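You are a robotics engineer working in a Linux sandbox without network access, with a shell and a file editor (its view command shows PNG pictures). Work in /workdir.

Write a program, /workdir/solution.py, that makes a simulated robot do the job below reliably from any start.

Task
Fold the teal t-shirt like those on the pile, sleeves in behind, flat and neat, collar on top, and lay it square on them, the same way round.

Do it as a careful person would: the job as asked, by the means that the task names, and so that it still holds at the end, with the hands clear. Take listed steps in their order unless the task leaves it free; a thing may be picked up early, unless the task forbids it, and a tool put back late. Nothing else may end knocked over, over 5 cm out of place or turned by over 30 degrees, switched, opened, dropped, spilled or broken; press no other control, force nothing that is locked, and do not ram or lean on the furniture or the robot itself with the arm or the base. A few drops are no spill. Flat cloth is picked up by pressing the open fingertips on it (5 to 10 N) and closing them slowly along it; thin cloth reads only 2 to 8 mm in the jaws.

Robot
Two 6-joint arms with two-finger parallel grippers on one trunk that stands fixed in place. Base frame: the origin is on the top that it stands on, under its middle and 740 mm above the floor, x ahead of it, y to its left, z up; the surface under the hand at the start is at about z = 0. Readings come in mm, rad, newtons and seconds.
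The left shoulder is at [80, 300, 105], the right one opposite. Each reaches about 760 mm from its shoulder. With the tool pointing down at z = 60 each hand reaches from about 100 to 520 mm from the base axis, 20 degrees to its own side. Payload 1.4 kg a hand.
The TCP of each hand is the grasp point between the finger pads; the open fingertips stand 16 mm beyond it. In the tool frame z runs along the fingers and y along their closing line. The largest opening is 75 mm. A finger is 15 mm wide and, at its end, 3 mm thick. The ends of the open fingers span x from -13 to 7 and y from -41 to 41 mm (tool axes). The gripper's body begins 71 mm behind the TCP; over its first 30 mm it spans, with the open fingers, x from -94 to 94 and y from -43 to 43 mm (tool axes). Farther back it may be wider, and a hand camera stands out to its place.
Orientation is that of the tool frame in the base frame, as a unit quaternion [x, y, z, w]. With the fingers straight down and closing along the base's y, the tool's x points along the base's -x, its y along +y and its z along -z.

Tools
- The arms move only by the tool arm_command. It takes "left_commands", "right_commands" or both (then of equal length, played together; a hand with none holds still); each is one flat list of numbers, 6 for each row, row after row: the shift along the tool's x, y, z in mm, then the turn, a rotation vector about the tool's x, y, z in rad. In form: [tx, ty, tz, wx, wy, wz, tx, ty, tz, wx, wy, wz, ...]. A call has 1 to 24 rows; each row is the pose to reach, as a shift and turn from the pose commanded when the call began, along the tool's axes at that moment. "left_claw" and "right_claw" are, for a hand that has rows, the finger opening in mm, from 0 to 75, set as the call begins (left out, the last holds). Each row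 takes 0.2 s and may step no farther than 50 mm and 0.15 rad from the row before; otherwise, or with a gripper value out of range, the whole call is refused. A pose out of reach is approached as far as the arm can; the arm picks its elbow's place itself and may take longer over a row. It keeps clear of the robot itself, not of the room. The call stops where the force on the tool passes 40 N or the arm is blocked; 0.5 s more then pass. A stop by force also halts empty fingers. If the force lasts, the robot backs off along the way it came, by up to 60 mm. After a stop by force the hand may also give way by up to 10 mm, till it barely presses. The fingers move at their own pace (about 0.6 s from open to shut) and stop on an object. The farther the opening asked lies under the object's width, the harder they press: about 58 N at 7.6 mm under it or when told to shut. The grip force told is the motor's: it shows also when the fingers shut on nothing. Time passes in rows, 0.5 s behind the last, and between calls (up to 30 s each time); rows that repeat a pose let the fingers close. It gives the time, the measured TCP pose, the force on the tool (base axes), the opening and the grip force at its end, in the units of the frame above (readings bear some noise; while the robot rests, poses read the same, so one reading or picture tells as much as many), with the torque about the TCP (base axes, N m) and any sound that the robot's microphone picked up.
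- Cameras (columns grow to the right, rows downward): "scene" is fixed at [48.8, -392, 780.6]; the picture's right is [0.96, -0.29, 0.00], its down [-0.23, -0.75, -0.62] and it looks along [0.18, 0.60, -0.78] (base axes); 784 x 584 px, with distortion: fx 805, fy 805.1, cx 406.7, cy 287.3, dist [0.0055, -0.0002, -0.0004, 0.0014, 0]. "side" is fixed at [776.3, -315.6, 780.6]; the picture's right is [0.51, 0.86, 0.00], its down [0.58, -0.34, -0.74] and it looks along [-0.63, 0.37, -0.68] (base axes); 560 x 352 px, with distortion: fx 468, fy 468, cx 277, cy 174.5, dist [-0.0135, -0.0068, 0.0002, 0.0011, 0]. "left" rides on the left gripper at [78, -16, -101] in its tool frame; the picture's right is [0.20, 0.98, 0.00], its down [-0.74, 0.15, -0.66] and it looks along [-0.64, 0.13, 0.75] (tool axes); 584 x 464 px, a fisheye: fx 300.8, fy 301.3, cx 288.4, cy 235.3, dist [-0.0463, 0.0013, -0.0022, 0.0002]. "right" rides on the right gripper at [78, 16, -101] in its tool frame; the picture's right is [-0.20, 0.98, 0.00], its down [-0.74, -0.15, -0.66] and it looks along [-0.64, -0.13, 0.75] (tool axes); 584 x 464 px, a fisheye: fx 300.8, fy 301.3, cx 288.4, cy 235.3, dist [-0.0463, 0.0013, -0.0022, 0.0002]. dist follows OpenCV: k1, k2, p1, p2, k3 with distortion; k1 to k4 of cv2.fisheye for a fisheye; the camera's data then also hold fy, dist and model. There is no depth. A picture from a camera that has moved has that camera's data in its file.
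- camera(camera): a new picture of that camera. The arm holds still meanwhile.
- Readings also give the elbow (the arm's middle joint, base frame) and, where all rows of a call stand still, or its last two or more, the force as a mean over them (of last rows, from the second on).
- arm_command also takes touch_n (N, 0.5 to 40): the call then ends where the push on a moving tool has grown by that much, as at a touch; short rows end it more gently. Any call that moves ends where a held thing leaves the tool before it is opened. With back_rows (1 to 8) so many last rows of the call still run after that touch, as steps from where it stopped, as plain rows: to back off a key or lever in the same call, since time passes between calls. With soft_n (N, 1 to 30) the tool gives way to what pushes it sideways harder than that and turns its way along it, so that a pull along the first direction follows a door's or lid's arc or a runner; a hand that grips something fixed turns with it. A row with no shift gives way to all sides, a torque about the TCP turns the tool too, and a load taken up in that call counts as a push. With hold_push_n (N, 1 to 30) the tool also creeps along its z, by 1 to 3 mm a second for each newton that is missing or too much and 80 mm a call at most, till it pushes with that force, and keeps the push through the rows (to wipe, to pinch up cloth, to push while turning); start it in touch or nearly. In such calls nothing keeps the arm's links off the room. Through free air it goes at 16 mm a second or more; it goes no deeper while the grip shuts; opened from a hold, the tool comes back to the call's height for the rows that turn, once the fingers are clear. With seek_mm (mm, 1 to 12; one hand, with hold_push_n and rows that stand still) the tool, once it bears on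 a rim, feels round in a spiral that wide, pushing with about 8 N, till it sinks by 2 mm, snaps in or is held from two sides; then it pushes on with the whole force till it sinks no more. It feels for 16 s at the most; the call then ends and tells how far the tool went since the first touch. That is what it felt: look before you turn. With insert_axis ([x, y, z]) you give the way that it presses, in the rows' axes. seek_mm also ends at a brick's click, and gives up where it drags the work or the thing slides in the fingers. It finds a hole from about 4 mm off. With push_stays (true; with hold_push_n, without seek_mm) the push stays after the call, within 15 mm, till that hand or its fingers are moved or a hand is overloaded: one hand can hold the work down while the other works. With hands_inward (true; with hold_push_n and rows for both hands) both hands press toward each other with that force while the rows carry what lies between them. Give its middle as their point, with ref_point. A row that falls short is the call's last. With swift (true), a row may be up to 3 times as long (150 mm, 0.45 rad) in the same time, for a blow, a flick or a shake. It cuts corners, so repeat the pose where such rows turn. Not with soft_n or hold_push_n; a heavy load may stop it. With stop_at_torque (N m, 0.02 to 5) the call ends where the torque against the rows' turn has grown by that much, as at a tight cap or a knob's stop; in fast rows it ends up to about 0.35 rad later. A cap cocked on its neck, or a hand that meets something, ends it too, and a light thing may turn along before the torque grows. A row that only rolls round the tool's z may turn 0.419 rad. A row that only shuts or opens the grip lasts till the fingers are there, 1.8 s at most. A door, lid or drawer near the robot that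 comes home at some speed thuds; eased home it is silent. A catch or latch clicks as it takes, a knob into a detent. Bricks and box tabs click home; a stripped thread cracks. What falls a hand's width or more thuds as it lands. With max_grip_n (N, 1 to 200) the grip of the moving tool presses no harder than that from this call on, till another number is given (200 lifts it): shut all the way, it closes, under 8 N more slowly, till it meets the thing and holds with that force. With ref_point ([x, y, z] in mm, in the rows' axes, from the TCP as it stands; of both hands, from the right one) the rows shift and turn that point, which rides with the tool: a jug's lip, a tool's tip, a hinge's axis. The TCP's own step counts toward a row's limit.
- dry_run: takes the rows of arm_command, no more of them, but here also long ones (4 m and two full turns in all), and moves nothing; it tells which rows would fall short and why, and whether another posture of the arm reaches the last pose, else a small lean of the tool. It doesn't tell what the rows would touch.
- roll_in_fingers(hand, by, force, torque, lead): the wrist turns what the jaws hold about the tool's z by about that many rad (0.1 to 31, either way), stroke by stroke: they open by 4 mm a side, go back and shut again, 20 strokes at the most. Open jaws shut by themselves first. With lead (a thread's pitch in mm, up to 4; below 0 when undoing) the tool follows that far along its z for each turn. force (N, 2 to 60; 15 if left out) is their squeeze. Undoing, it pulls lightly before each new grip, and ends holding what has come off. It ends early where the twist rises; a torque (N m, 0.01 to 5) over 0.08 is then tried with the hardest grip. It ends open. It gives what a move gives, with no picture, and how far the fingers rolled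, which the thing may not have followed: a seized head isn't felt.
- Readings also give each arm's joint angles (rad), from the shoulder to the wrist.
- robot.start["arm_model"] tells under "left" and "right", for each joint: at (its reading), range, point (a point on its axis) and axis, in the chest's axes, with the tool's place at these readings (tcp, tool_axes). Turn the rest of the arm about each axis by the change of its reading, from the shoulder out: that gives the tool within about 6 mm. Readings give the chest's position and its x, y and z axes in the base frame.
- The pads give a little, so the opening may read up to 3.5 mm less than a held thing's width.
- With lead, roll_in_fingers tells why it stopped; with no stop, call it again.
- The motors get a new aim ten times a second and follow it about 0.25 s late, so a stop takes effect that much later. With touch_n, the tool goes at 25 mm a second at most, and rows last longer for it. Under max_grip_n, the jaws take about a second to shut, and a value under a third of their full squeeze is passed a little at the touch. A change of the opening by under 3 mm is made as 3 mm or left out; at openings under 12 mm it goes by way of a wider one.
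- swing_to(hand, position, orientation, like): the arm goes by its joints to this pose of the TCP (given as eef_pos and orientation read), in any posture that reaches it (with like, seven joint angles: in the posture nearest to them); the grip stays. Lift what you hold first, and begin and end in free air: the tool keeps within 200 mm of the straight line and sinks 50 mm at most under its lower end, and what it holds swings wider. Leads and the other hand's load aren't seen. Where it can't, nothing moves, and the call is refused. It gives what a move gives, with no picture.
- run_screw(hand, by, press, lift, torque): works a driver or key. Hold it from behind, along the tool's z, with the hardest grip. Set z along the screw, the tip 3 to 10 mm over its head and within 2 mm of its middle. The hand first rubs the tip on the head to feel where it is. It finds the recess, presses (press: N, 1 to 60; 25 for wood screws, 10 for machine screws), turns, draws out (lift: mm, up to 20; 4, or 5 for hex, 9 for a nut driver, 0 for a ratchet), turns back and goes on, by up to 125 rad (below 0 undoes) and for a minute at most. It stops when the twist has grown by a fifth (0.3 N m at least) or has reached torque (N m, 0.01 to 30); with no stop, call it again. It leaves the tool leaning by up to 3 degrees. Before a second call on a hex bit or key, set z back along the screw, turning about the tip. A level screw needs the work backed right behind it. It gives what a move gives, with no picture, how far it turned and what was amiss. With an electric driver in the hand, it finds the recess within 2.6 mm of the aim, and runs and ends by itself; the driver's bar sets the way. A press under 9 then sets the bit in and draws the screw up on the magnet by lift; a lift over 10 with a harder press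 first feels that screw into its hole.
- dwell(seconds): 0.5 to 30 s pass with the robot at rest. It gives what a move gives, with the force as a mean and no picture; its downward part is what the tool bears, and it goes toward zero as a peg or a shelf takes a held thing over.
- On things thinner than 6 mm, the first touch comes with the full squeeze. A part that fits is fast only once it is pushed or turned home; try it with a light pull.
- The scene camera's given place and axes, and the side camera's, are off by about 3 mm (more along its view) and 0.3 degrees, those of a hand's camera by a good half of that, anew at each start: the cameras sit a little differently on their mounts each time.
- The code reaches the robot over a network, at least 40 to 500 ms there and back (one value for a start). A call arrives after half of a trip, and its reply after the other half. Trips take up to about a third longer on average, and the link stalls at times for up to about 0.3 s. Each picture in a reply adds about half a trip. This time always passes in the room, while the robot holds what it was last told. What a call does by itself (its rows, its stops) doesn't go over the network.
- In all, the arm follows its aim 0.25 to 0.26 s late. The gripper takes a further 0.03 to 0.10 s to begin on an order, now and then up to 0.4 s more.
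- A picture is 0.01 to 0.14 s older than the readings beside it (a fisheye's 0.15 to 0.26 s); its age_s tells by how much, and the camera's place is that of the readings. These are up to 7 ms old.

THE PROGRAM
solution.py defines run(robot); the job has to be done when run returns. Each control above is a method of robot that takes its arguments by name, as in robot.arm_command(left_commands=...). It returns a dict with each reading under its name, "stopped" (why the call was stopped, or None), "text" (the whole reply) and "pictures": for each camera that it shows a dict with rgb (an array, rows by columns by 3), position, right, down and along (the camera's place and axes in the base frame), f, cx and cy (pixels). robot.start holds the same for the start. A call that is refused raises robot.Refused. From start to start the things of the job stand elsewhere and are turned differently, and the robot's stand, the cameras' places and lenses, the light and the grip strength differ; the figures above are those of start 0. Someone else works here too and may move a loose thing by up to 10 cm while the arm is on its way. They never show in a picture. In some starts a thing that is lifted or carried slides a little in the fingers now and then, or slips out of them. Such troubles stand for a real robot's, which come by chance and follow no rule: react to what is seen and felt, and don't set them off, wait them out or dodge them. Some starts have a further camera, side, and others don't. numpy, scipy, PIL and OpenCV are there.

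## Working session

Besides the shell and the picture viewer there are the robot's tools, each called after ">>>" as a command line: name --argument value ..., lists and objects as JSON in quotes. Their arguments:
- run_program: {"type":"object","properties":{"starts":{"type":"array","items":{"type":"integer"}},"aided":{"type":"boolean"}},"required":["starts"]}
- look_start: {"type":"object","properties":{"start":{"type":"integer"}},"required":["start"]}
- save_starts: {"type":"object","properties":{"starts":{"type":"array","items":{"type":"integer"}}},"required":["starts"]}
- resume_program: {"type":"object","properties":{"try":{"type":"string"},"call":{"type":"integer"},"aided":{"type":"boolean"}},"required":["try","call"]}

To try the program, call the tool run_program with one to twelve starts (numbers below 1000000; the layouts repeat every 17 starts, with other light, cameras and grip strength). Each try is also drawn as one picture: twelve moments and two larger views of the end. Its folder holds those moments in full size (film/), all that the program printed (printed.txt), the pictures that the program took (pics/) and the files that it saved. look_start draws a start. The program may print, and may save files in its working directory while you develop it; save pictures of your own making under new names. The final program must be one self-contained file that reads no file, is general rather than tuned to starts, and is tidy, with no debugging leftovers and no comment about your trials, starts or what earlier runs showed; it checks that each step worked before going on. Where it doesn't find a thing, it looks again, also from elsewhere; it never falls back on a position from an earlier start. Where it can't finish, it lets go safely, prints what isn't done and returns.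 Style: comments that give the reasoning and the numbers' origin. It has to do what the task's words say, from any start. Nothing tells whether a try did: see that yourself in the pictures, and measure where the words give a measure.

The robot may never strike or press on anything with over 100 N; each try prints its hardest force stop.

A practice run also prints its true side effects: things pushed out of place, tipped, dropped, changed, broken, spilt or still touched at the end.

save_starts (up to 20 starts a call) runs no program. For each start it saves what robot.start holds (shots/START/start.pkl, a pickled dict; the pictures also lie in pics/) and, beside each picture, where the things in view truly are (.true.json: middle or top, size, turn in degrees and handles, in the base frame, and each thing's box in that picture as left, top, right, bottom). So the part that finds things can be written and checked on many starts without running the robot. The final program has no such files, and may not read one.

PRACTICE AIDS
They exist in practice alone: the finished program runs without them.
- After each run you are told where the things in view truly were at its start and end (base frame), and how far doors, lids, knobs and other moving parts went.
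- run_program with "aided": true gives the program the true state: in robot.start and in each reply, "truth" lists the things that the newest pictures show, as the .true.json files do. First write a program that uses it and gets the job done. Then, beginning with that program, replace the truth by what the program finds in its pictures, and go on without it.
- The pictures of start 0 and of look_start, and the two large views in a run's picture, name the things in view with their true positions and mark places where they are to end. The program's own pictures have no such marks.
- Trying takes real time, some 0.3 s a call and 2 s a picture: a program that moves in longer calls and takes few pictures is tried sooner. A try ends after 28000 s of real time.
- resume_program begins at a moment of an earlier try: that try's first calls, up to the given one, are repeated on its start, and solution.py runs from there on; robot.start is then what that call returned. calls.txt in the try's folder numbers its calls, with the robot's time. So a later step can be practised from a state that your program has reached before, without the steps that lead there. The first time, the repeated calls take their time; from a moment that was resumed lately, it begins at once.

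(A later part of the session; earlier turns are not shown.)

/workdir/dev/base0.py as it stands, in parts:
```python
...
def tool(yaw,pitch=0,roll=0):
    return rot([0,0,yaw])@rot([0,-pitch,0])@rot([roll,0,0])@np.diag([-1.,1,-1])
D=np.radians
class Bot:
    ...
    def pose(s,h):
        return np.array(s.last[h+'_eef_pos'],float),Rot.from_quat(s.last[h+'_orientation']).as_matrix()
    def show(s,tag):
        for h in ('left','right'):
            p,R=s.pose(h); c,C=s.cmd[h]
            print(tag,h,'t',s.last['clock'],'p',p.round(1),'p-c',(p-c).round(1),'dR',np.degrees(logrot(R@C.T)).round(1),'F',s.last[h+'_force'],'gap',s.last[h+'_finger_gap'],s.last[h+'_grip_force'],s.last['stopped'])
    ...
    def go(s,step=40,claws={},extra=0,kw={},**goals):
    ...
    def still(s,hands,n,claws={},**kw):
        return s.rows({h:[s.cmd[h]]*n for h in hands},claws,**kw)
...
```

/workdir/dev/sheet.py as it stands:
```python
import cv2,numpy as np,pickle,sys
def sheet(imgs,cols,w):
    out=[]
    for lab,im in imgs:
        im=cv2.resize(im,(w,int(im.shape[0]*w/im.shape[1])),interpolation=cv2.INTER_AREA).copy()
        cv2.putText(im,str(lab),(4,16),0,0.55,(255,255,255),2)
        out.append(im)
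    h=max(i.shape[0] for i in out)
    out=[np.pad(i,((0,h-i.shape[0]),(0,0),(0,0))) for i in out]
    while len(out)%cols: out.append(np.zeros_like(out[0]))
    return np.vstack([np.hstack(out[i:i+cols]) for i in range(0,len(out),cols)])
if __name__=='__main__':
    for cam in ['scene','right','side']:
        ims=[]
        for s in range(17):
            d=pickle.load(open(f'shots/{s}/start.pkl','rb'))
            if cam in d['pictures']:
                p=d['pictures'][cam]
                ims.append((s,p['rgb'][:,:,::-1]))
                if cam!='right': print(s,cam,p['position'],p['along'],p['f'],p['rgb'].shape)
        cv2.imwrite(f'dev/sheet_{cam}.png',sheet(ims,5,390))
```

View /workdir/runs/003_start3/film.png

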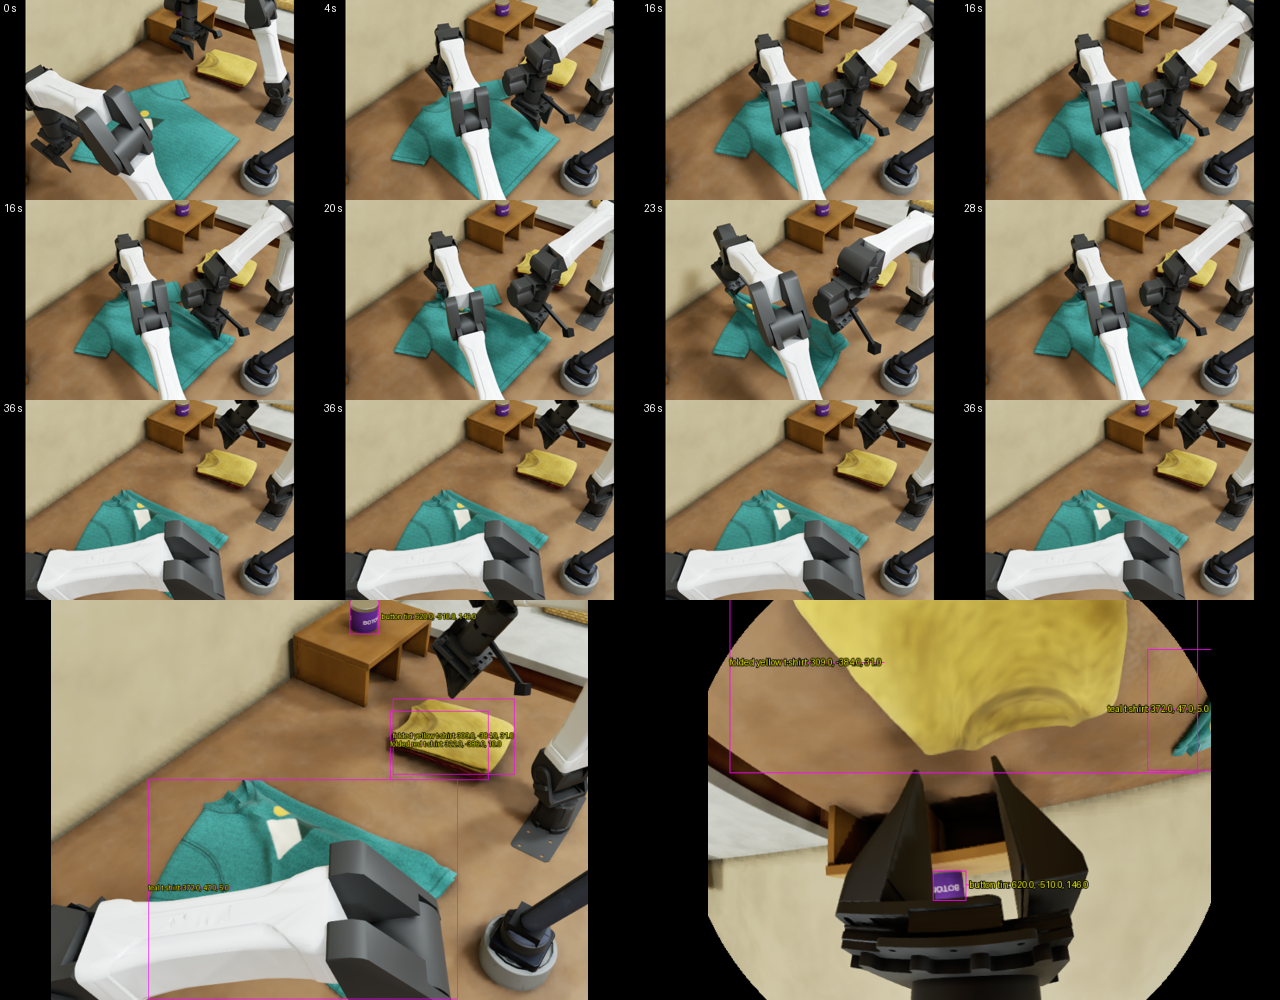

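```bash
cd /workdir; cat > dev/ps.py <<'E'
import sys,cv2,glob,os
sys.path.insert(0,'/workdir/dev')
from sheet import sheet
run=sys.argv[1]; cols=int(sys.argv[2]); w=int(sys.argv[3]); pats=sys.argv[4:]
d=glob.glob(f'/workdir/runs/{run}*')[0]
fs=[]
for p in pats: fs+=sorted(glob.glob(f'{d}/{p}' if '.' in p else f'{d}/pics/*{p}*.png'))
cv2.imwrite('/workdir/dev/v.png',sheet([(os.path.basename(f)[:-4],cv2.imread(f)) for f in fs],cols,w))
E
python3 dev/ps.py 003 3 580 012 013 014 018 019 020 023 024 025 028 033 034
```

```text
(no output)
```

View /workdir/dev/v.png

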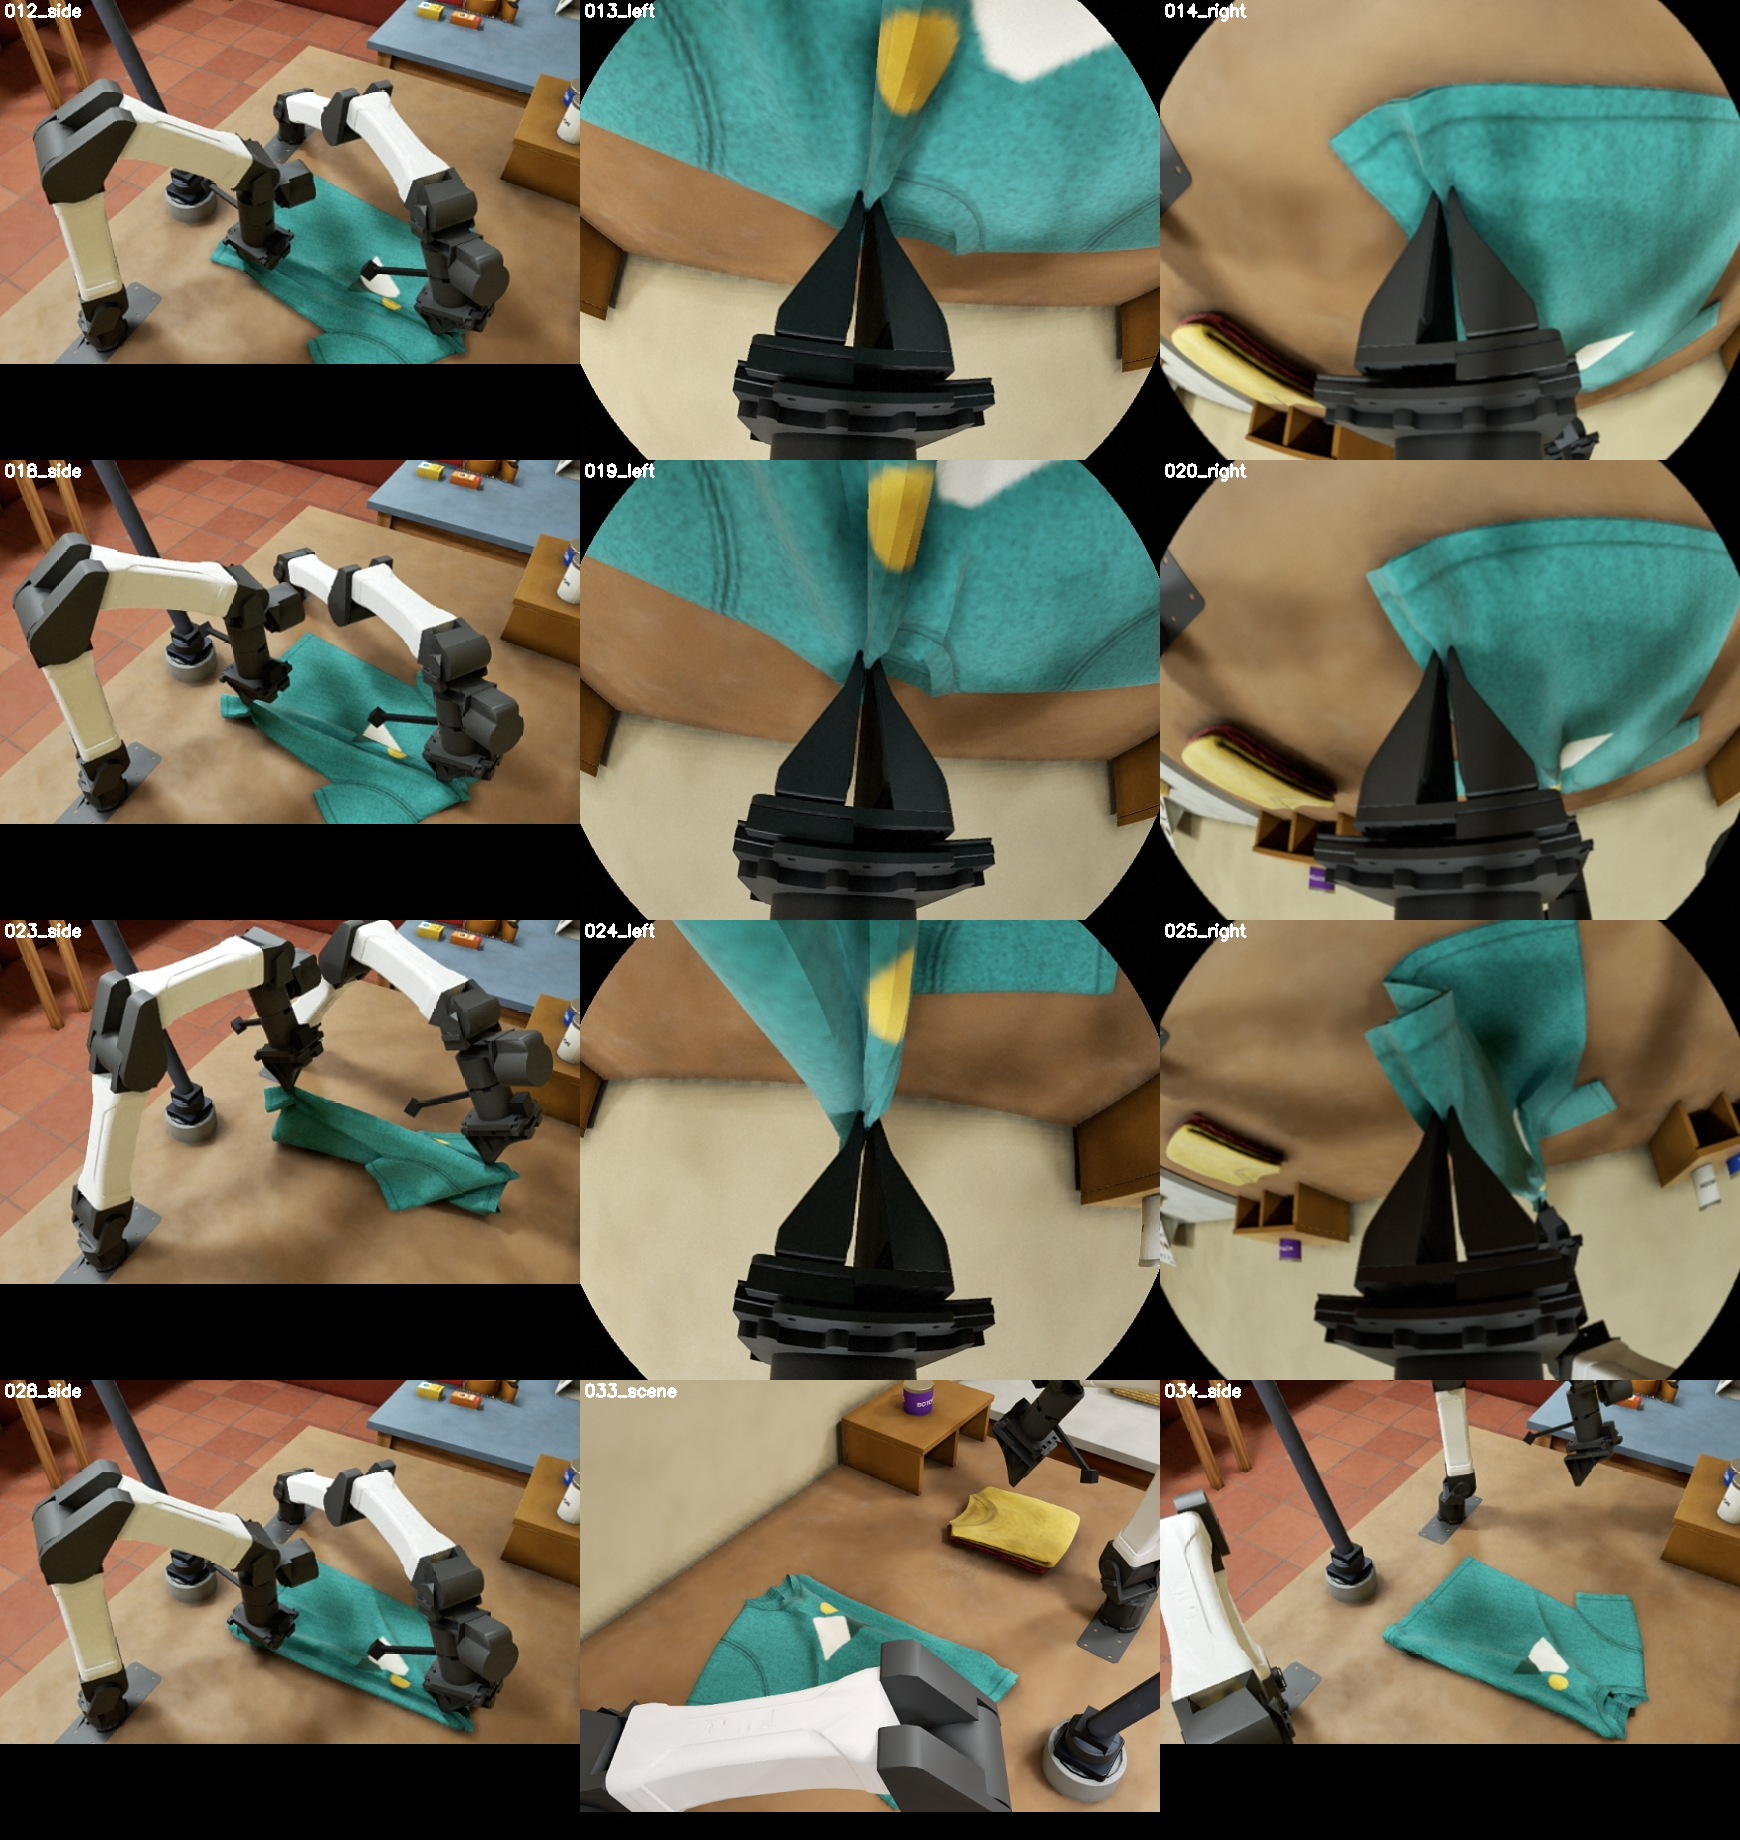

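```bash
cd /workdir; cat > dev/e2.py <<'E'
def extra(r):
    return [l for l in r['text'].split('\n') if not l.startswith(('left_','right_','chest','clock','left joints','right joints'))]
def run(robot):
    t0=time.time()
    b=Bot(robot)
    home={h:b.cmd[h] for h in b.cmd}
    for step in (40,25,12):
        r=b.go(left=([523,-78,70],tool(D(-6),D(30))),right=([136,-34,70],tool(D(-6))),step=step); b.show(f'go{step}'); print(extra(r))
        r=b.still(['left','right'],3); b.show('still'); print(extra(r))
        r=b.go(left=home['left'],right=home['right'],step=step); b.show('home'); print(extra(r))
        r=b.still(['left','right'],3); b.show('still'); print(extra(r))
        for h in b.cmd: b.cmd[h]=b.pose(h)
        r=b.go(left=home['left'],right=home['right'],step=10); b.show('home2'); print(extra(r))
    for step,ex in ((40,0),(40,3),(20,0)):
        r=b.go(left=([400,0,100],tool(D(-6),D(20))),step=step,extra=ex); b.show(f'L{step}'); print(extra(r))
        r=b.go(left=home['left'],step=step,extra=ex); b.show('home'); print(extra(r))
    print(time.time()-t0)
    c,C=b.cmd['left']
    print(robot.dry_run(left_commands=[float(x) for x in list(C.T@(np.array([700,-100,30])-c))+[0,0,0]]))
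E
cat dev/base0.py dev/e2.py > solution.py
```

```text
(no output)
```

>>> run_program --starts '[3,2]' --aided true

```text
start 3: the program ran to its end; ended at 60 s after 24 calls; force stops 0; side effects: none; picture: runs/004_start3/film.png
truly, at the start (base frame, mm): teal t-shirt middle [352.0, 36.0, 2.0], its own corners (two of the hem, then the upper outer ends) [[141.0, 228.0, 2.0], [103.0, -103.0, 2.0], [437.0, -227.0, 3.0], [494.0, 274.0, 3.0]], the middle of its top edge [554.0, 13.0, 2.0], 100% lying open; folded yellow t-shirt middle [309.0, -384.0, 31.0], turned -83.0 degrees; folded red t-shirt middle [322.0, -386.0, 10.0], turned -85.0 degrees; starch tin middle [620.0, 470.0, 159.0], turned -90.0 degrees; button tin middle [620.0, -510.0, 146.0], turned -90.0 degrees; soap tin middle [620.0, 600.0, 139.0], turned -90.0 degrees
truly, at the end (base frame, mm): teal t-shirt middle [352.0, 36.0, 2.0], its own corners (two of the hem, then the upper outer ends) [[141.0, 228.0, 2.0], [103.0, -103.0, 2.0], [437.0, -227.0, 3.0], [494.0, 274.0, 3.0]], the middle of its top edge [554.0, 13.0, 2.0], 100% lying open; folded yellow t-shirt middle [309.0, -384.0, 31.0], turned -83.0 degrees; folded red t-shirt middle [322.0, -386.0, 10.0], turned -85.0 degrees; starch tin middle [620.0, 470.0, 159.0], turned -90.0 degrees; button tin middle [620.0, -510.0, 146.0], turned -90.0 degrees; soap tin middle [620.0, 600.0, 139.0], turned -90.0 degrees
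.3 p [ 397.7 -297.4  115.1] p-c [ 0.4 -1.2 -2.6] dR [0.1 0.8 0.2] F [0.1, -0.1, -0.5] gap 74.9 0.1 None
[]
L40 left t 49.2 p [400.    2.6 100.9] p-c [0.  2.6 0.9] dR [-0.1  0.2 -0.2] F [0.8, 0.1, 0.9] gap 74.9 0.0 None
L40 right t 49.2 p [ 397.7 -297.7  115.1] p-c [ 0.4 -1.5 -2.6] dR [0.1 0.7 0.1] F [1.6, -0.2, 0.7] gap 74.9 0.0 None
[]
home left t 52.0 p [397.7 298.6 109.9] p-c [0.1 2.1 0.3] dR [ 0.2 -0.1  0.2] F [-2.3, -0.2, -1.4] gap 74.9 0.1 None
home right t 52.0 p [ 397.7 -297.6  115.2] p-c [ 0.4 -1.4 -2.5] dR [0.1 0.7 0.1] F [2.1, -0.9, 0.6] gap 74.9 0.0 None
[]
L20 left t 55.7 p [400.7   2.6  99. ] p-c [ 0.7  2.6 -1. ] dR [-0.1  0.4  0. ] F [-4.2, 4.7, -1.4] gap 74.9 0.0 None
L20 right t 55.7 p [ 397.6 -297.6  115.2] p-c [ 0.3 -1.4 -2.5] dR [0.1 0.6 0.1] F [2.4, -0.4, 0.1] gap 74.9 0.1 None
[]
home left t 59.4 p [396.5 298.1 109.6] p-c [-1.1  1.6  0. ] dR [ 0.1 -0.1 -0. ] F [-7.8, -1.9, -2.7] gap 74.9 0.0 None
home right t 59.4 p [ 397.6 -297.4  115.2] p-c [ 0.3 -1.2 -2.5] dR [0.1 0.7 0.2] F [0.0, 0.2, -1.1] gap 74.9 0.0 None
[]
53.82629656791687
{'stopped': None, 'text': 'left hand would fall short: row 1 (row 1: joint 4 at its end (1 is at the shoulder); short by 391.0 mm and 0.0 rad; no clear posture reaches the last pose from here)', 'left hand would fall short': 'row 1 (row 1: joint 4 at its end (1 is at the shoulder); short by 391.0 mm and 0.0 rad; no clear posture reaches the last pose from here)', 'truth': [{'name': 'teal t-shirt', 'centre': [352.0, 36.0, 2.0], 'corners': [[141.0, 228.0, 2.0], [103.0, -103.0, 2.0], [437.0, -227.0, 3.0], [494.0, 274.0, 3.0]], 'top_z': 8.0, 'own_corners': [[141.0, 228.0, 2.0], [103.0, -103.0, 2.0], [437.0, -227.0, 3.0], [494.0, 274.0, 3.0]], 'lies_open': 1.0, 'neck': [554.0, 13.0, 2.0]}, {'name': 'folded yellow t-shirt', 'centre':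 [309.0, -384.0, 31.0], 'size': [189.0, 229.0, 21.0], 'yaw': -83.0, 'tilt': 0, 'foot_top_z': [21.0, 42.0]}, {'name': 'folded red t-shirt', 'centre': [322.0, -386.0, 10.0], 'size': [189.0, 229.0, 21.0], 'yaw': -85.0, 'tilt': 0, 'foot_top_z': [-2.0, 22.0]}, {'name': 'starch tin', 'centre': [620.0, 470.0, 159.0], 'size': [58.0, 58.0, 85.0], 'yaw': -90.0, 'tilt': 0, 'foot_top_z': [116.0, 201.0]}, {'name': 'button tin', 'centre': [620.0, -510.0, 146.0], 'size': [64.0, 64.0, 60.0], 'yaw': -90.0, 'tilt': 0, 'foot_top_z': [116.0, 176.0]}, {'name': 'soap tin', 'centre': [620.0, 600.0, 139.0], 'size': [74.0, 74.0, 45.0], 'yaw': -90.0, 'tilt': 0, 'foot_top_z': [116.0, 161.0]}], 'pictures': {}}

start 2: the program ran to its end; ended at 58 s after 24 calls; force stops 0; side effects: none; picture: runs/004_start2/film.png
truly, at the start (base frame, mm): teal t-shirt middle [361.0, 81.0, 2.0], its own corners (two of the hem, then the upper outer ends) [[126.0, 242.0, 2.0], [133.0, -91.0, 2.0], [481.0, -168.0, 3.0], [470.0, 336.0, 3.0]], the middle of its top edge [564.0, 86.0, 2.0], 100% lying open; folded yellow t-shirt middle [316.0, -400.0, 31.0], turned -62.0 degrees; folded red t-shirt middle [328.0, -405.0, 10.0], turned -64.0 degrees; button tin middle [670.0, -460.0, 146.0], turned -90.0 degrees; starch tin middle [670.0, 520.0, 159.0], turned -90.0 degrees; soap tin middle [670.0, 650.0, 139.0], turned -90.0 degrees
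truly, at the end (base frame, mm): teal t-shirt middle [361.0, 81.0, 2.0], its own corners (two of the hem, then the upper outer ends) [[126.0, 242.0, 2.0], [133.0, -91.0, 2.0], [481.0, -168.0, 3.0], [470.0, 336.0, 3.0]], the middle of its top edge [564.0, 86.0, 2.0], 100% lying open; folded yellow t-shirt middle [316.0, -400.0, 31.0], turned -62.0 degrees; folded red t-shirt middle [328.0, -405.0, 10.0], turned -64.0 degrees; button tin middle [670.0, -460.0, 146.0], turned -90.0 degrees; starch tin middle [670.0, 520.0, 159.0], turned -90.0 degrees; soap tin middle [670.0, 650.0, 139.0], turned -90.0 degrees
t 45.1 p [ 397.9 -299.   115.1] p-c [ 0.7 -2.3 -3.2] dR [0.1 0.9 0.5] F [0.8, -0.8, 0.7] gap 75.0 0.2 None
[]
L40 left t 48.0 p [400.2   3.5 100. ] p-c [0.2 3.5 0. ] dR [ 0.1  0.3 -0.2] F [1.7, -2.5, 0.3] gap 75.0 0.2 None
L40 right t 48.0 p [ 397.9 -299.   115.1] p-c [ 0.7 -2.3 -3.2] dR [0.1 0.8 0.5] F [2.0, 0.0, 0.5] gap 75.0 0.0 None
[]
home left t 50.8 p [395.2 299.9 110.6] p-c [-0.6  3.1  0.1] dR [ 0.6  0.2 -0. ] F [-2.3, 0.4, -0.2] gap 75.0 0.0 None
home right t 50.8 p [ 397.8 -298.9  115.1] p-c [ 0.6 -2.2 -3.2] dR [0.1 0.8 0.5] F [1.6, 0.3, 0.4] gap 75.0 0.1 None
[]
L20 left t 54.4 p [397.1   3.1  98.8] p-c [-2.9  3.1 -1.2] dR [ 0.2  0.3 -0.5] F [0.5, -0.4, 0.4] gap 75.0 0.0 None
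L20 right t 54.4 p [ 397.8 -298.9  115.1] p-c [ 0.6 -2.2 -3.2] dR [0.1 0.8 0.5] F [2.4, -0.3, 0.8] gap 75.0 0.1 None
[]
home left t 58.0 p [395.4 297.7 111. ] p-c [-0.4  0.9  0.5] dR [ 0.5  0.2 -0.1] F [-1.0, 0.6, -0.2] gap 75.0 0.1 None
home right t 58.0 p [ 397.8 -298.8  115.1] p-c [ 0.6 -2.1 -3.2] dR [0.1 0.8 0.5] F [1.4, -0.1, 0.6] gap 75.0 0.1 None
[]
53.31817126274109
{'stopped': None, 'text': 'left hand would fall short: row 1 (row 1: joint 4 at its end (1 is at the shoulder); short by 402.0 mm and 0.0 rad; no clear posture reaches the last pose from here)', 'left hand would fall short': 'row 1 (row 1: joint 4 at its end (1 is at the shoulder); short by 402.0 mm and 0.0 rad; no clear posture reaches the last pose from here)', 'truth': [{'name': 'teal t-shirt', 'centre': [361.0, 81.0, 2.0], 'corners': [[470.0, 336.0, 3.0], [126.0, 242.0, 2.0], [133.0, -91.0, 2.0], [481.0, -168.0, 3.0]], 'top_z': 8.0, 'own_corners': [[126.0, 242.0, 2.0], [133.0, -91.0, 2.0], [481.0, -168.0, 3.0], [470.0, 336.0, 3.0]], 'lies_open': 1.0, 'neck': [564.0, 86.0, 2.0]}, {'name': 'folded yellow t-shirt', 'centre': [316.0, -400.0, 31.0], 'size': [189.0, 229.0, 21.0], 'yaw': -62.0, 'tilt': 0, 'foot_top_z': [21.0, 42.0]}, {'name': 'folded red t-shirt', 'centre': [328.0, -405.0, 10.0], 'size': [189.0, 229.0, 21.0], 'yaw': -64.0, 'tilt': 0, 'foot_top_z': [-2.0, 22.0]}, {'name': 'button tin', 'centre': [670.0, -460.0, 146.0], 'size': [64.0, 64.0, 60.0], 'yaw': -90.0, 'tilt': 0, 'foot_top_z': [116.0, 176.0]}, {'name': 'starch tin', 'centre': [670.0, 520.0, 159.0], 'size': [58.0, 58.0, 85.0], 'yaw': -90.0, 'tilt': 0, 'foot_top_z': [116.0, 201.0]}, {'name': 'soap tin', 'centre': [670.0, 650.0, 139.0], 'size': [74.0, 74.0, 45.0], 'yaw': -90.0, 'tilt': 0, 'foot_top_z': [116.0, 161.0]}], 'pictures': {}}
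```

```bash
cd /workdir; ls -la --time-style=full-iso runs/*/; cat runs/004*3/printed.txt
```

```text
runs/002_start1/:
total 12
drwxr-xr-x 3 agent agent 4096 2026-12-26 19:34:49.451115119 +0000 .
drwxr-xr-x 6 agent agent 4096 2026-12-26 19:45:23.075147755 +0000 ..
drwxr-xr-x 2 agent agent 4096 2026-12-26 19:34:49.447115119 +0000 pics

runs/003_start3/:
total 1216
drwxr-xr-x 4 agent agent    4096 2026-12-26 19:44:03.247143643 +0000 .
drwxr-xr-x 6 agent agent    4096 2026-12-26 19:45:23.075147755 +0000 ..
-rw-r--r-- 1 agent agent     587 1970-01-01 00:00:00.000000000 +0000 calls.txt
drwxr-xr-x 2 agent agent    4096 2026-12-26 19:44:03.215143641 +0000 film
-rw-r--r-- 1 agent agent 1205907 1970-01-01 00:00:00.000000000 +0000 film.png
drwxr-xr-x 2 agent agent    4096 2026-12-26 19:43:52.755911623 +0000 pics
-rw-r--r-- 1 agent agent    6312 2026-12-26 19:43:52.779143104 +0000 printed.txt
-rw-r--r-- 1 agent agent    4831 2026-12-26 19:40:36.113726963 +0000 solution.py

runs/004_start2/:
total 1236
drwxr-xr-x 4 agent agent    4096 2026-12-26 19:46:27.191151057 +0000 .
drwxr-xr-x 6 agent agent    4096 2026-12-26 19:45:23.075147755 +0000 ..
-rw-r--r-- 1 agent agent     510 1970-01-01 00:00:00.000000000 +0000 calls.txt
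drwxr-xr-x 2 agent agent    4096 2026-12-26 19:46:27.163151056 +0000 film
-rw-r--r-- 1 agent agent 1228903 1970-01-01 00:00:00.000000000 +0000 film.png
drwxr-xr-x 2 agent agent    4096 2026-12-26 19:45:23.067737920 +0000 pics
-rw-r--r-- 1 agent agent    7258 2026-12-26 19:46:17.647150565 +0000 printed.txt
-rw-r--r-- 1 agent agent    3839 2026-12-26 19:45:21.449147656 +0000 solution.py

runs/004_start3/:
total 1312
drwxr-xr-x 4 agent agent    4096 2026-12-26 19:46:28.487151124 +0000 .
drwxr-xr-x 6 agent agent    4096 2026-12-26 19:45:23.075147755 +0000 ..
-rw-r--r-- 1 agent agent     510 1970-01-01 00:00:00.000000000 +0000 calls.txt
drwxr-xr-x 2 agent agent    4096 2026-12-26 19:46:28.459151122 +0000 film
-rw-r--r-- 1 agent agent 1309724 1970-01-01 00:00:00.000000000 +0000 film.png
drwxr-xr-x 2 agent agent    4096 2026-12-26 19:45:24.663550174 +0000 pics
-rw-r--r-- 1 agent agent    7099 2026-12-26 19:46:19.483150660 +0000 printed.txt
-rw-r--r-- 1 agent agent    3839 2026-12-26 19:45:23.087676678 +0000 solution.py
go40 left t 2.7 p [502.4 -20.2  72. ] p-c [-20.6  57.8   2. ] dR [0.3 5.  0.8] F [2.8, -1.3, -0.2] gap 74.9 0.1 None
go40 right t 2.7 p [160.1 -59.5  75.9] p-c [ 24.1 -25.5   5.9] dR [0.1 0.5 0.7] F [1.6, 2.3, 1.3] gap 74.9 0.0 None
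["left hand out of reach, approached as far as the arm can: row 9 (row 9: the arm can't take that pose from this posture; short by 21.0 mm and 0.035 rad)"]
still left t 3.9 p [502.5 -20.   71.5] p-c [-20.5  58.    1.5] dR [0.5 5.  0.8] F [-2.0, 1.4, -1.1] gap 74.9 0.0 None
still right t 3.9 p [160.1 -59.6  75.8] p-c [ 24.1 -25.6   5.8] dR [0.1 0.5 0.7] F [-0.1, 1.0, 0.7] gap 74.9 0.0 None
[]
home left t 6.6 p [376.6 351.5 126.8] p-c [-21.   55.   17.2] dR [0.  4.2 0.9] F [3.2, -1.0, 2.0] gap 74.9 0.2 None
home right t 6.6 p [ 425.4 -319.9  122.8] p-c [ 28.1 -23.7   5.1] dR [-0.1  0.2  0.5] F [-9.5, 0.7, -3.0] gap 74.9 0.1 None
[]
still left t 7.8 p [376.6 351.5 126.8] p-c [-21.   55.   17.2] dR [0.  4.2 0.9] F [-1.5, 0.4, -0.5] gap 74.9 0.0 None
still right t 7.8 p [ 425.6 -320.6  122.9] p-c [ 28.3 -24.4   5.2] dR [-0.1  0.1  0.3] F [-1.5, 0.0, -1.0] gap 74.9 0.1 None
[]
home2 left t 9.9 p [395.7 297.7 107.8] p-c [-1.9  1.2 -1.8] dR [ 0.3  0.7 -0. ] F [-2.5, -0.2, -1.3] gap 74.9 0.1 None
home2 right t 9.9 p [ 397.9 -297.3  115.3] p-c [ 0.6 -1.1 -2.4] dR [-0.1  0.7  0.2] F [3.5, -0.4, 0.9] gap 74.9 0.0 None
[]
go25 left t 13.3 p [500.3 -20.3  69.2] p-c [-22.7  57.7  -0.8] dR [0.8 5.7 0.7] F [-2.2, 3.4, 1.1] gap 74.9 0.0 None
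go25 right t 13.3 p [168. -67.  76.] p-c [ 32. -33.   6.] dR [0.4 0.4 1.2] F [-0.3, -1.8, 0.4] gap 74.9 0.1 None
["left hand out of reach, approached as far as the arm can: row 14 (row 14: the arm can't take that pose from this posture; short by 10.0 mm and 0.017 rad)"]
still left t 14.6 p [501.3 -20.6  72.5] p-c [-21.7  57.4   2.5] dR [0.5 5.2 0.6] F [-0.5, 0.5, 0.0] gap 74.9 0.1 None
still right t 14.6 p [167.9 -67.2  76.1] p-c [ 31.9 -33.2   6.1] dR [0.4 0.6 1.3] F [0.0, -0.6, 1.1] gap 74.9 0.1 None
[]
home left t 18.5 p [375.2 349.6 126.3] p-c [-22.4  53.1  16.7] dR [0.4 4.6 0.9] F [4.8, 0.8, 1.5] gap 74.9 0.0 None
home right t 18.5 p [ 432.3 -322.5  120.1] p-c [ 35.  -26.3   2.4] dR [ 0.  -0.2  0.9] F [-8.8, 1.3, -3.8] gap 74.9 0.1 None
[]
still left t 19.8 p [375.1 349.9 126.1] p-c [-22.5  53.4  16.5] dR [0.4 4.6 1. ] F [0.4, 0.1, 1.0] gap 74.9 0.0 None
still right t 19.8 p [ 432.9 -323.4  120.3] p-c [ 35.6 -27.2   2.6] dR [ 0.  -0.5  0.9] F [-2.5, -0.3, -0.8] gap 74.9 0.0 None
[]
home2 left t 21.9 p [397.8 299.4 109.5] p-c [ 0.2  2.9 -0.1] dR [ 0.3  0.5 -0.3] F [5.4, 0.4, 1.1] gap 74.9 0.0 None
home2 right t 21.9 p [ 399.1 -299.5  117.7] p-c [ 1.8 -3.3  0. ] dR [0.1 1.1 0.5] F [5.3, -0.8, 1.2] gap 74.9 0.0 None
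[]
go12 left t 29.2 p [503.7 -21.8  74. ] p-c [-19.3  56.2   4. ] dR [-0.1  4.8  0.7] F [1.0, -1.2, 0.0] gap 74.9 0.1 None
go12 right t 29.2 p [167.2 -67.4  82. ] p-c [ 31.2 -33.4  12. ] dR [0.4 1.2 1. ] F [-0.9, -2.3, -0.1] gap 74.9 0.0 None
["left hand out of reach, approached as far as the arm can: row 6 (row 6: the arm can't take that pose from this posture; short by 13.0 mm and 0.017 rad)"]
still left t 30.5 p [503.6 -21.8  73.5] p-c [-19.4  56.2   3.5] dR [-0.2  4.8  0.5] F [0.8, 0.6, 0.3] gap 74.9 0.0 None
still right t 30.5 p [167.2 -67.5  82. ] p-c [ 31.2 -33.5  12. ] dR [0.4 1.2 1.1] F [0.9, -0.3, 0.7] gap 74.9 0.1 None
[]
home left t 38.6 p [375.8 349.5 125.1] p-c [-21.8  53.   15.5] dR [0.1 4.9 0.4] F [-7.1, -1.4, -3.6] gap 74.9 0.1 None
home right t 38.6 p [ 425.1 -317.5  121.5] p-c [ 27.8 -21.3   3.8] dR [0.2 0.6 0.5] F [-2.5, -0.4, -0.4] gap 74.9 0.1 None
['right hand out of reach, approached as far as the arm can: row 10 (row 10: joint 4 at its end (1 is at the shoulder); short by 11.0 mm and 0.0 rad)']
still left t 39.8 p [375.7 350.1 125.8] p-c [-21.9  53.6  16.2] dR [0.1 4.8 0.6] F [-0.9, -0.5, -1.5] gap 74.9 0.1 None
still right t 39.8 p [ 425.1 -317.6  121.5] p-c [ 27.8 -21.4   3.8] dR [0.2 0.6 0.5] F [-3.0, 0.1, -1.0] gap 74.9 0.0 None
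[]
home2 left t 41.9 p [397.7 298.2 109.6] p-c [0.1 1.7 0. ] dR [0.2 0.2 0.1] F [0.0, 0.2, 0.7] gap 74.9 0.0 None
home2 right t 41.9 p [ 398.  -297.2  115.1] p-c [ 0.7 -1.  -2.6] dR [0.1 0.6 0.2] F [5.2, -0.3, 1.4] gap 74.9 0.0 None
[]
L40 left t 44.1 p [399.5   2.4  98.3] p-c [-0.5  2.4 -1.7] dR [-0.1  0.5 -0.1] F [-6.4, 7.4, -4.0] gap 74.9 0.1 None
L40 right t 44.1 p [ 397.7 -297.7  115.1] p-c [ 0.4 -1.5 -2.6] dR [0.1 0.7 0.1] F [1.5, 0.6, 0.2] gap 74.9 0.1 None
[]
home left t 46.3 p [397.7 297.5 109.2] p-c [ 0.1  1.  -0.4] dR [ 0.1 -0.1 -0. ] F [-8.0, -0.5, -3.5] gap 74.9 0.1 None
home right t 46.3 p [ 397.7 -297.4  115.1] p-c [ 0.4 -1.2 -2.6] dR [0.1 0.8 0.2] F [0.1, -0.1, -0.5] gap 74.9 0.1 None
[]
L40 left t 49.2 p [400.    2.6 100.9] p-c [0.  2.6 0.9] dR [-0.1  0.2 -0.2] F [0.8, 0.1, 0.9] gap 74.9 0.0 None
L40 right t 49.2 p [ 397.7 -297.7  115.1] p-c [ 0.4 -1.5 -2.6] dR [0.1 0.7 0.1] F [1.6, -0.2, 0.7] gap 74.9 0.0 None
[]
home left t 52.0 p [397.7 298.6 109.9] p-c [0.1 2.1 0.3] dR [ 0.2 -0.1  0.2] F [-2.3, -0.2, -1.4] gap 74.9 0.1 None
home right t 52.0 p [ 397.7 -297.6  115.2] p-c [ 0.4 -1.4 -2.5] dR [0.1 0.7 0.1] F [2.1, -0.9, 0.6] gap 74.9 0.0 None
[]
L20 left t 55.7 p [400.7   2.6  99. ] p-c [ 0.7  2.6 -1. ] dR [-0.1  0.4  0. ] F [-4.2, 4.7, -1.4] gap 74.9 0.0 None
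L20 right t 55.7 p [ 397.6 -297.6  115.2] p-c [ 0.3 -1.4 -2.5] dR [0.1 0.6 0.1] F [2.4, -0.4, 0.1] gap 74.9 0.1 None
[]
home left t 59.4 p [396.5 298.1 109.6] p-c [-1.1  1.6  0. ] dR [ 0.1 -0.1 -0. ] F [-7.8, -1.9, -2.7] gap 74.9 0.0 None
home right t 59.4 p [ 397.6 -297.4  115.2] p-c [ 0.3 -1.2 -2.5] dR [0.1 0.7 0.2] F [0.0, 0.2, -1.1] gap 74.9 0.0 None
[]
53.82629656791687
{'stopped': None, 'text': 'left hand would fall short: row 1 (row 1: joint 4 at its end (1 is at the shoulder); short by 391.0 mm and 0.0 rad; no clear posture reaches the last pose from here)', 'left hand would fall short': 'row 1 (row 1: joint 4 at its end (1 is at the shoulder); short by 391.0 mm and 0.0 rad; no clear posture reaches the last pose from here)', 'truth': [{'name': 'teal t-shirt', 'centre': [352.0, 36.0, 2.0], 'corners': [[141.0, 228.0, 2.0], [103.0, -103.0, 2.0], [437.0, -227.0, 3.0], [494.0, 274.0, 3.0]], 'top_z': 8.0, 'own_corners': [[141.0, 228.0, 2.0], [103.0, -103.0, 2.0], [437.0, -227.0, 3.0], [494.0, 274.0, 3.0]], 'lies_open': 1.0, 'neck': [554.0, 13.0, 2.0]}, {'name': 'folded yellow t-shirt', 'centre': [309.0, -384.0, 31.0], 'size': [189.0, 229.0, 21.0], 'yaw': -83.0, 'tilt': 0, 'foot_top_z': [21.0, 42.0]}, {'name': 'folded red t-shirt', 'centre': [322.0, -386.0, 10.0], 'size': [189.0, 229.0, 21.0], 'yaw': -85.0, 'tilt': 0, 'foot_top_z': [-2.0, 22.0]}, {'name': 'starch tin', 'centre': [620.0, 470.0, 159.0], 'size': [58.0, 58.0, 85.0], 'yaw': -90.0, 'tilt': 0, 'foot_top_z': [116.0, 201.0]}, {'name': 'button tin', 'centre': [620.0, -510.0, 146.0], 'size': [64.0, 64.0, 60.0], 'yaw': -90.0, 'tilt': 0, 'foot_top_z': [116.0, 176.0]}, {'name': 'soap tin', 'centre': [620.0, 600.0, 139.0], 'size': [74.0, 74.0, 45.0], 'yaw': -90.0, 'tilt': 0, 'foot_top_z': [116.0, 161.0]}], 'pictures':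 {}}
```

```bash
cd /workdir; cat > dev/cam.py <<'E'
import numpy as np, cv2, json
def project(pic,P):
    d=np.asarray(P,float)-np.asarray(pic['position']); x=d@np.asarray(pic['right']); y=d@np.asarray(pic['down']); z=d@np.asarray(pic['along']); k=pic['dist']
    if pic['model']=='fisheye':
        r=np.hypot(x,y); t=np.arctan2(r,z); s=t*(1+k[0]*t**2+k[1]*t**4+k[2]*t**6+k[3]*t**8)/np.maximum(r,1e-9); a,b=x*s,y*s; ok=t<1.1
    else:
        zz=np.maximum(z,1e-3); x=x/zz;y=y/zz; r2=np.minimum(x*x+y*y,4); s=1+k[0]*r2+k[1]*r2**2+k[4]*r2**3
        a=x*s+2*k[2]*x*y+k[3]*(r2+2*x*x); b=y*s+k[2]*(r2+2*y*y)+2*k[3]*x*y; ok=(z>0)&(r2<1)
    return np.where(ok,pic['f']*a+pic['cx'],-9),np.where(ok,pic['fy']*b+pic['cy'],-9)
def ortho(pic,z=0,x0=-100,x1=850,y0=-700,y1=600,res=2.):
    X,Y=np.meshgrid(np.arange(x1,x0,-res),np.arange(y1,y0,-res),indexing='ij')
    u,v=project(pic,np.stack([X,Y,np.full_like(X,z)],-1))
    return cv2.remap(pic['rgb'],u.astype('f4'),v.astype('f4'),cv2.INTER_LINEAR)
def load(f):
    p=json.load(open(f[:-4]+'.json')); p['rgb']=cv2.imread(f)[:,:,::-1].copy(); return p
E
cat > dev/lay.py <<'E'
import sys; sys.path.insert(0,'dev')
from cam import *; from sheet import sheet; import pickle
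ims=[]
for s in range(17):
    d=pickle.load(open(f'shots/{s}/start.pkl','rb'))['pictures']
    o=ortho(d['scene'])
    for c in ('side','left','right'):
        o2=ortho(d[c]); m=o.sum(2)==0; o[m]=o2[m]
    o=o[:,:,::-1].copy()
    px=lambda p:(int((600-p[1])/2),int((850-p[0])/2))
    for x in range(0,900,100): cv2.line(o,px((x,600)),px((x,-700)),(200,200,200),1)
    for y in range(-600,700,100): cv2.line(o,px((850,y)),px((-100,y)),(200,200,200),1)
    for y in (300,-300,0): cv2.circle(o,px((60 if y else 0,y)),10,(0,0,255),-1)
    for t in json.load(open(f'shots/{s}/pics/000_scene.true.json'))['things']:
        if 'own_corners' in t: cv2.polylines(o,[np.array([px(p) for p in t['own_corners'][:3]+[t['neck']]+t['own_corners'][3:]])],True,(255,0,0),2)
        elif 'yellow' in t['name']:
            a=np.radians(t['yaw']); e=np.array([np.cos(a),np.sin(a)]); f=np.array([-e[1],e[0]]); c=np.array(t['centre'][:2])
            cv2.polylines(o,[np.array([px(c+i*94*e+j*114*f) for i,j in((1,1),(1,-1),(-1,-1),(-1,1))])],True,(0,0,255),2)
    ims.append((s,o))
cv2.imwrite('dev/v.png',sheet(ims,4,490))
E
python3 dev/lay.py
```

```text
(no output)
```

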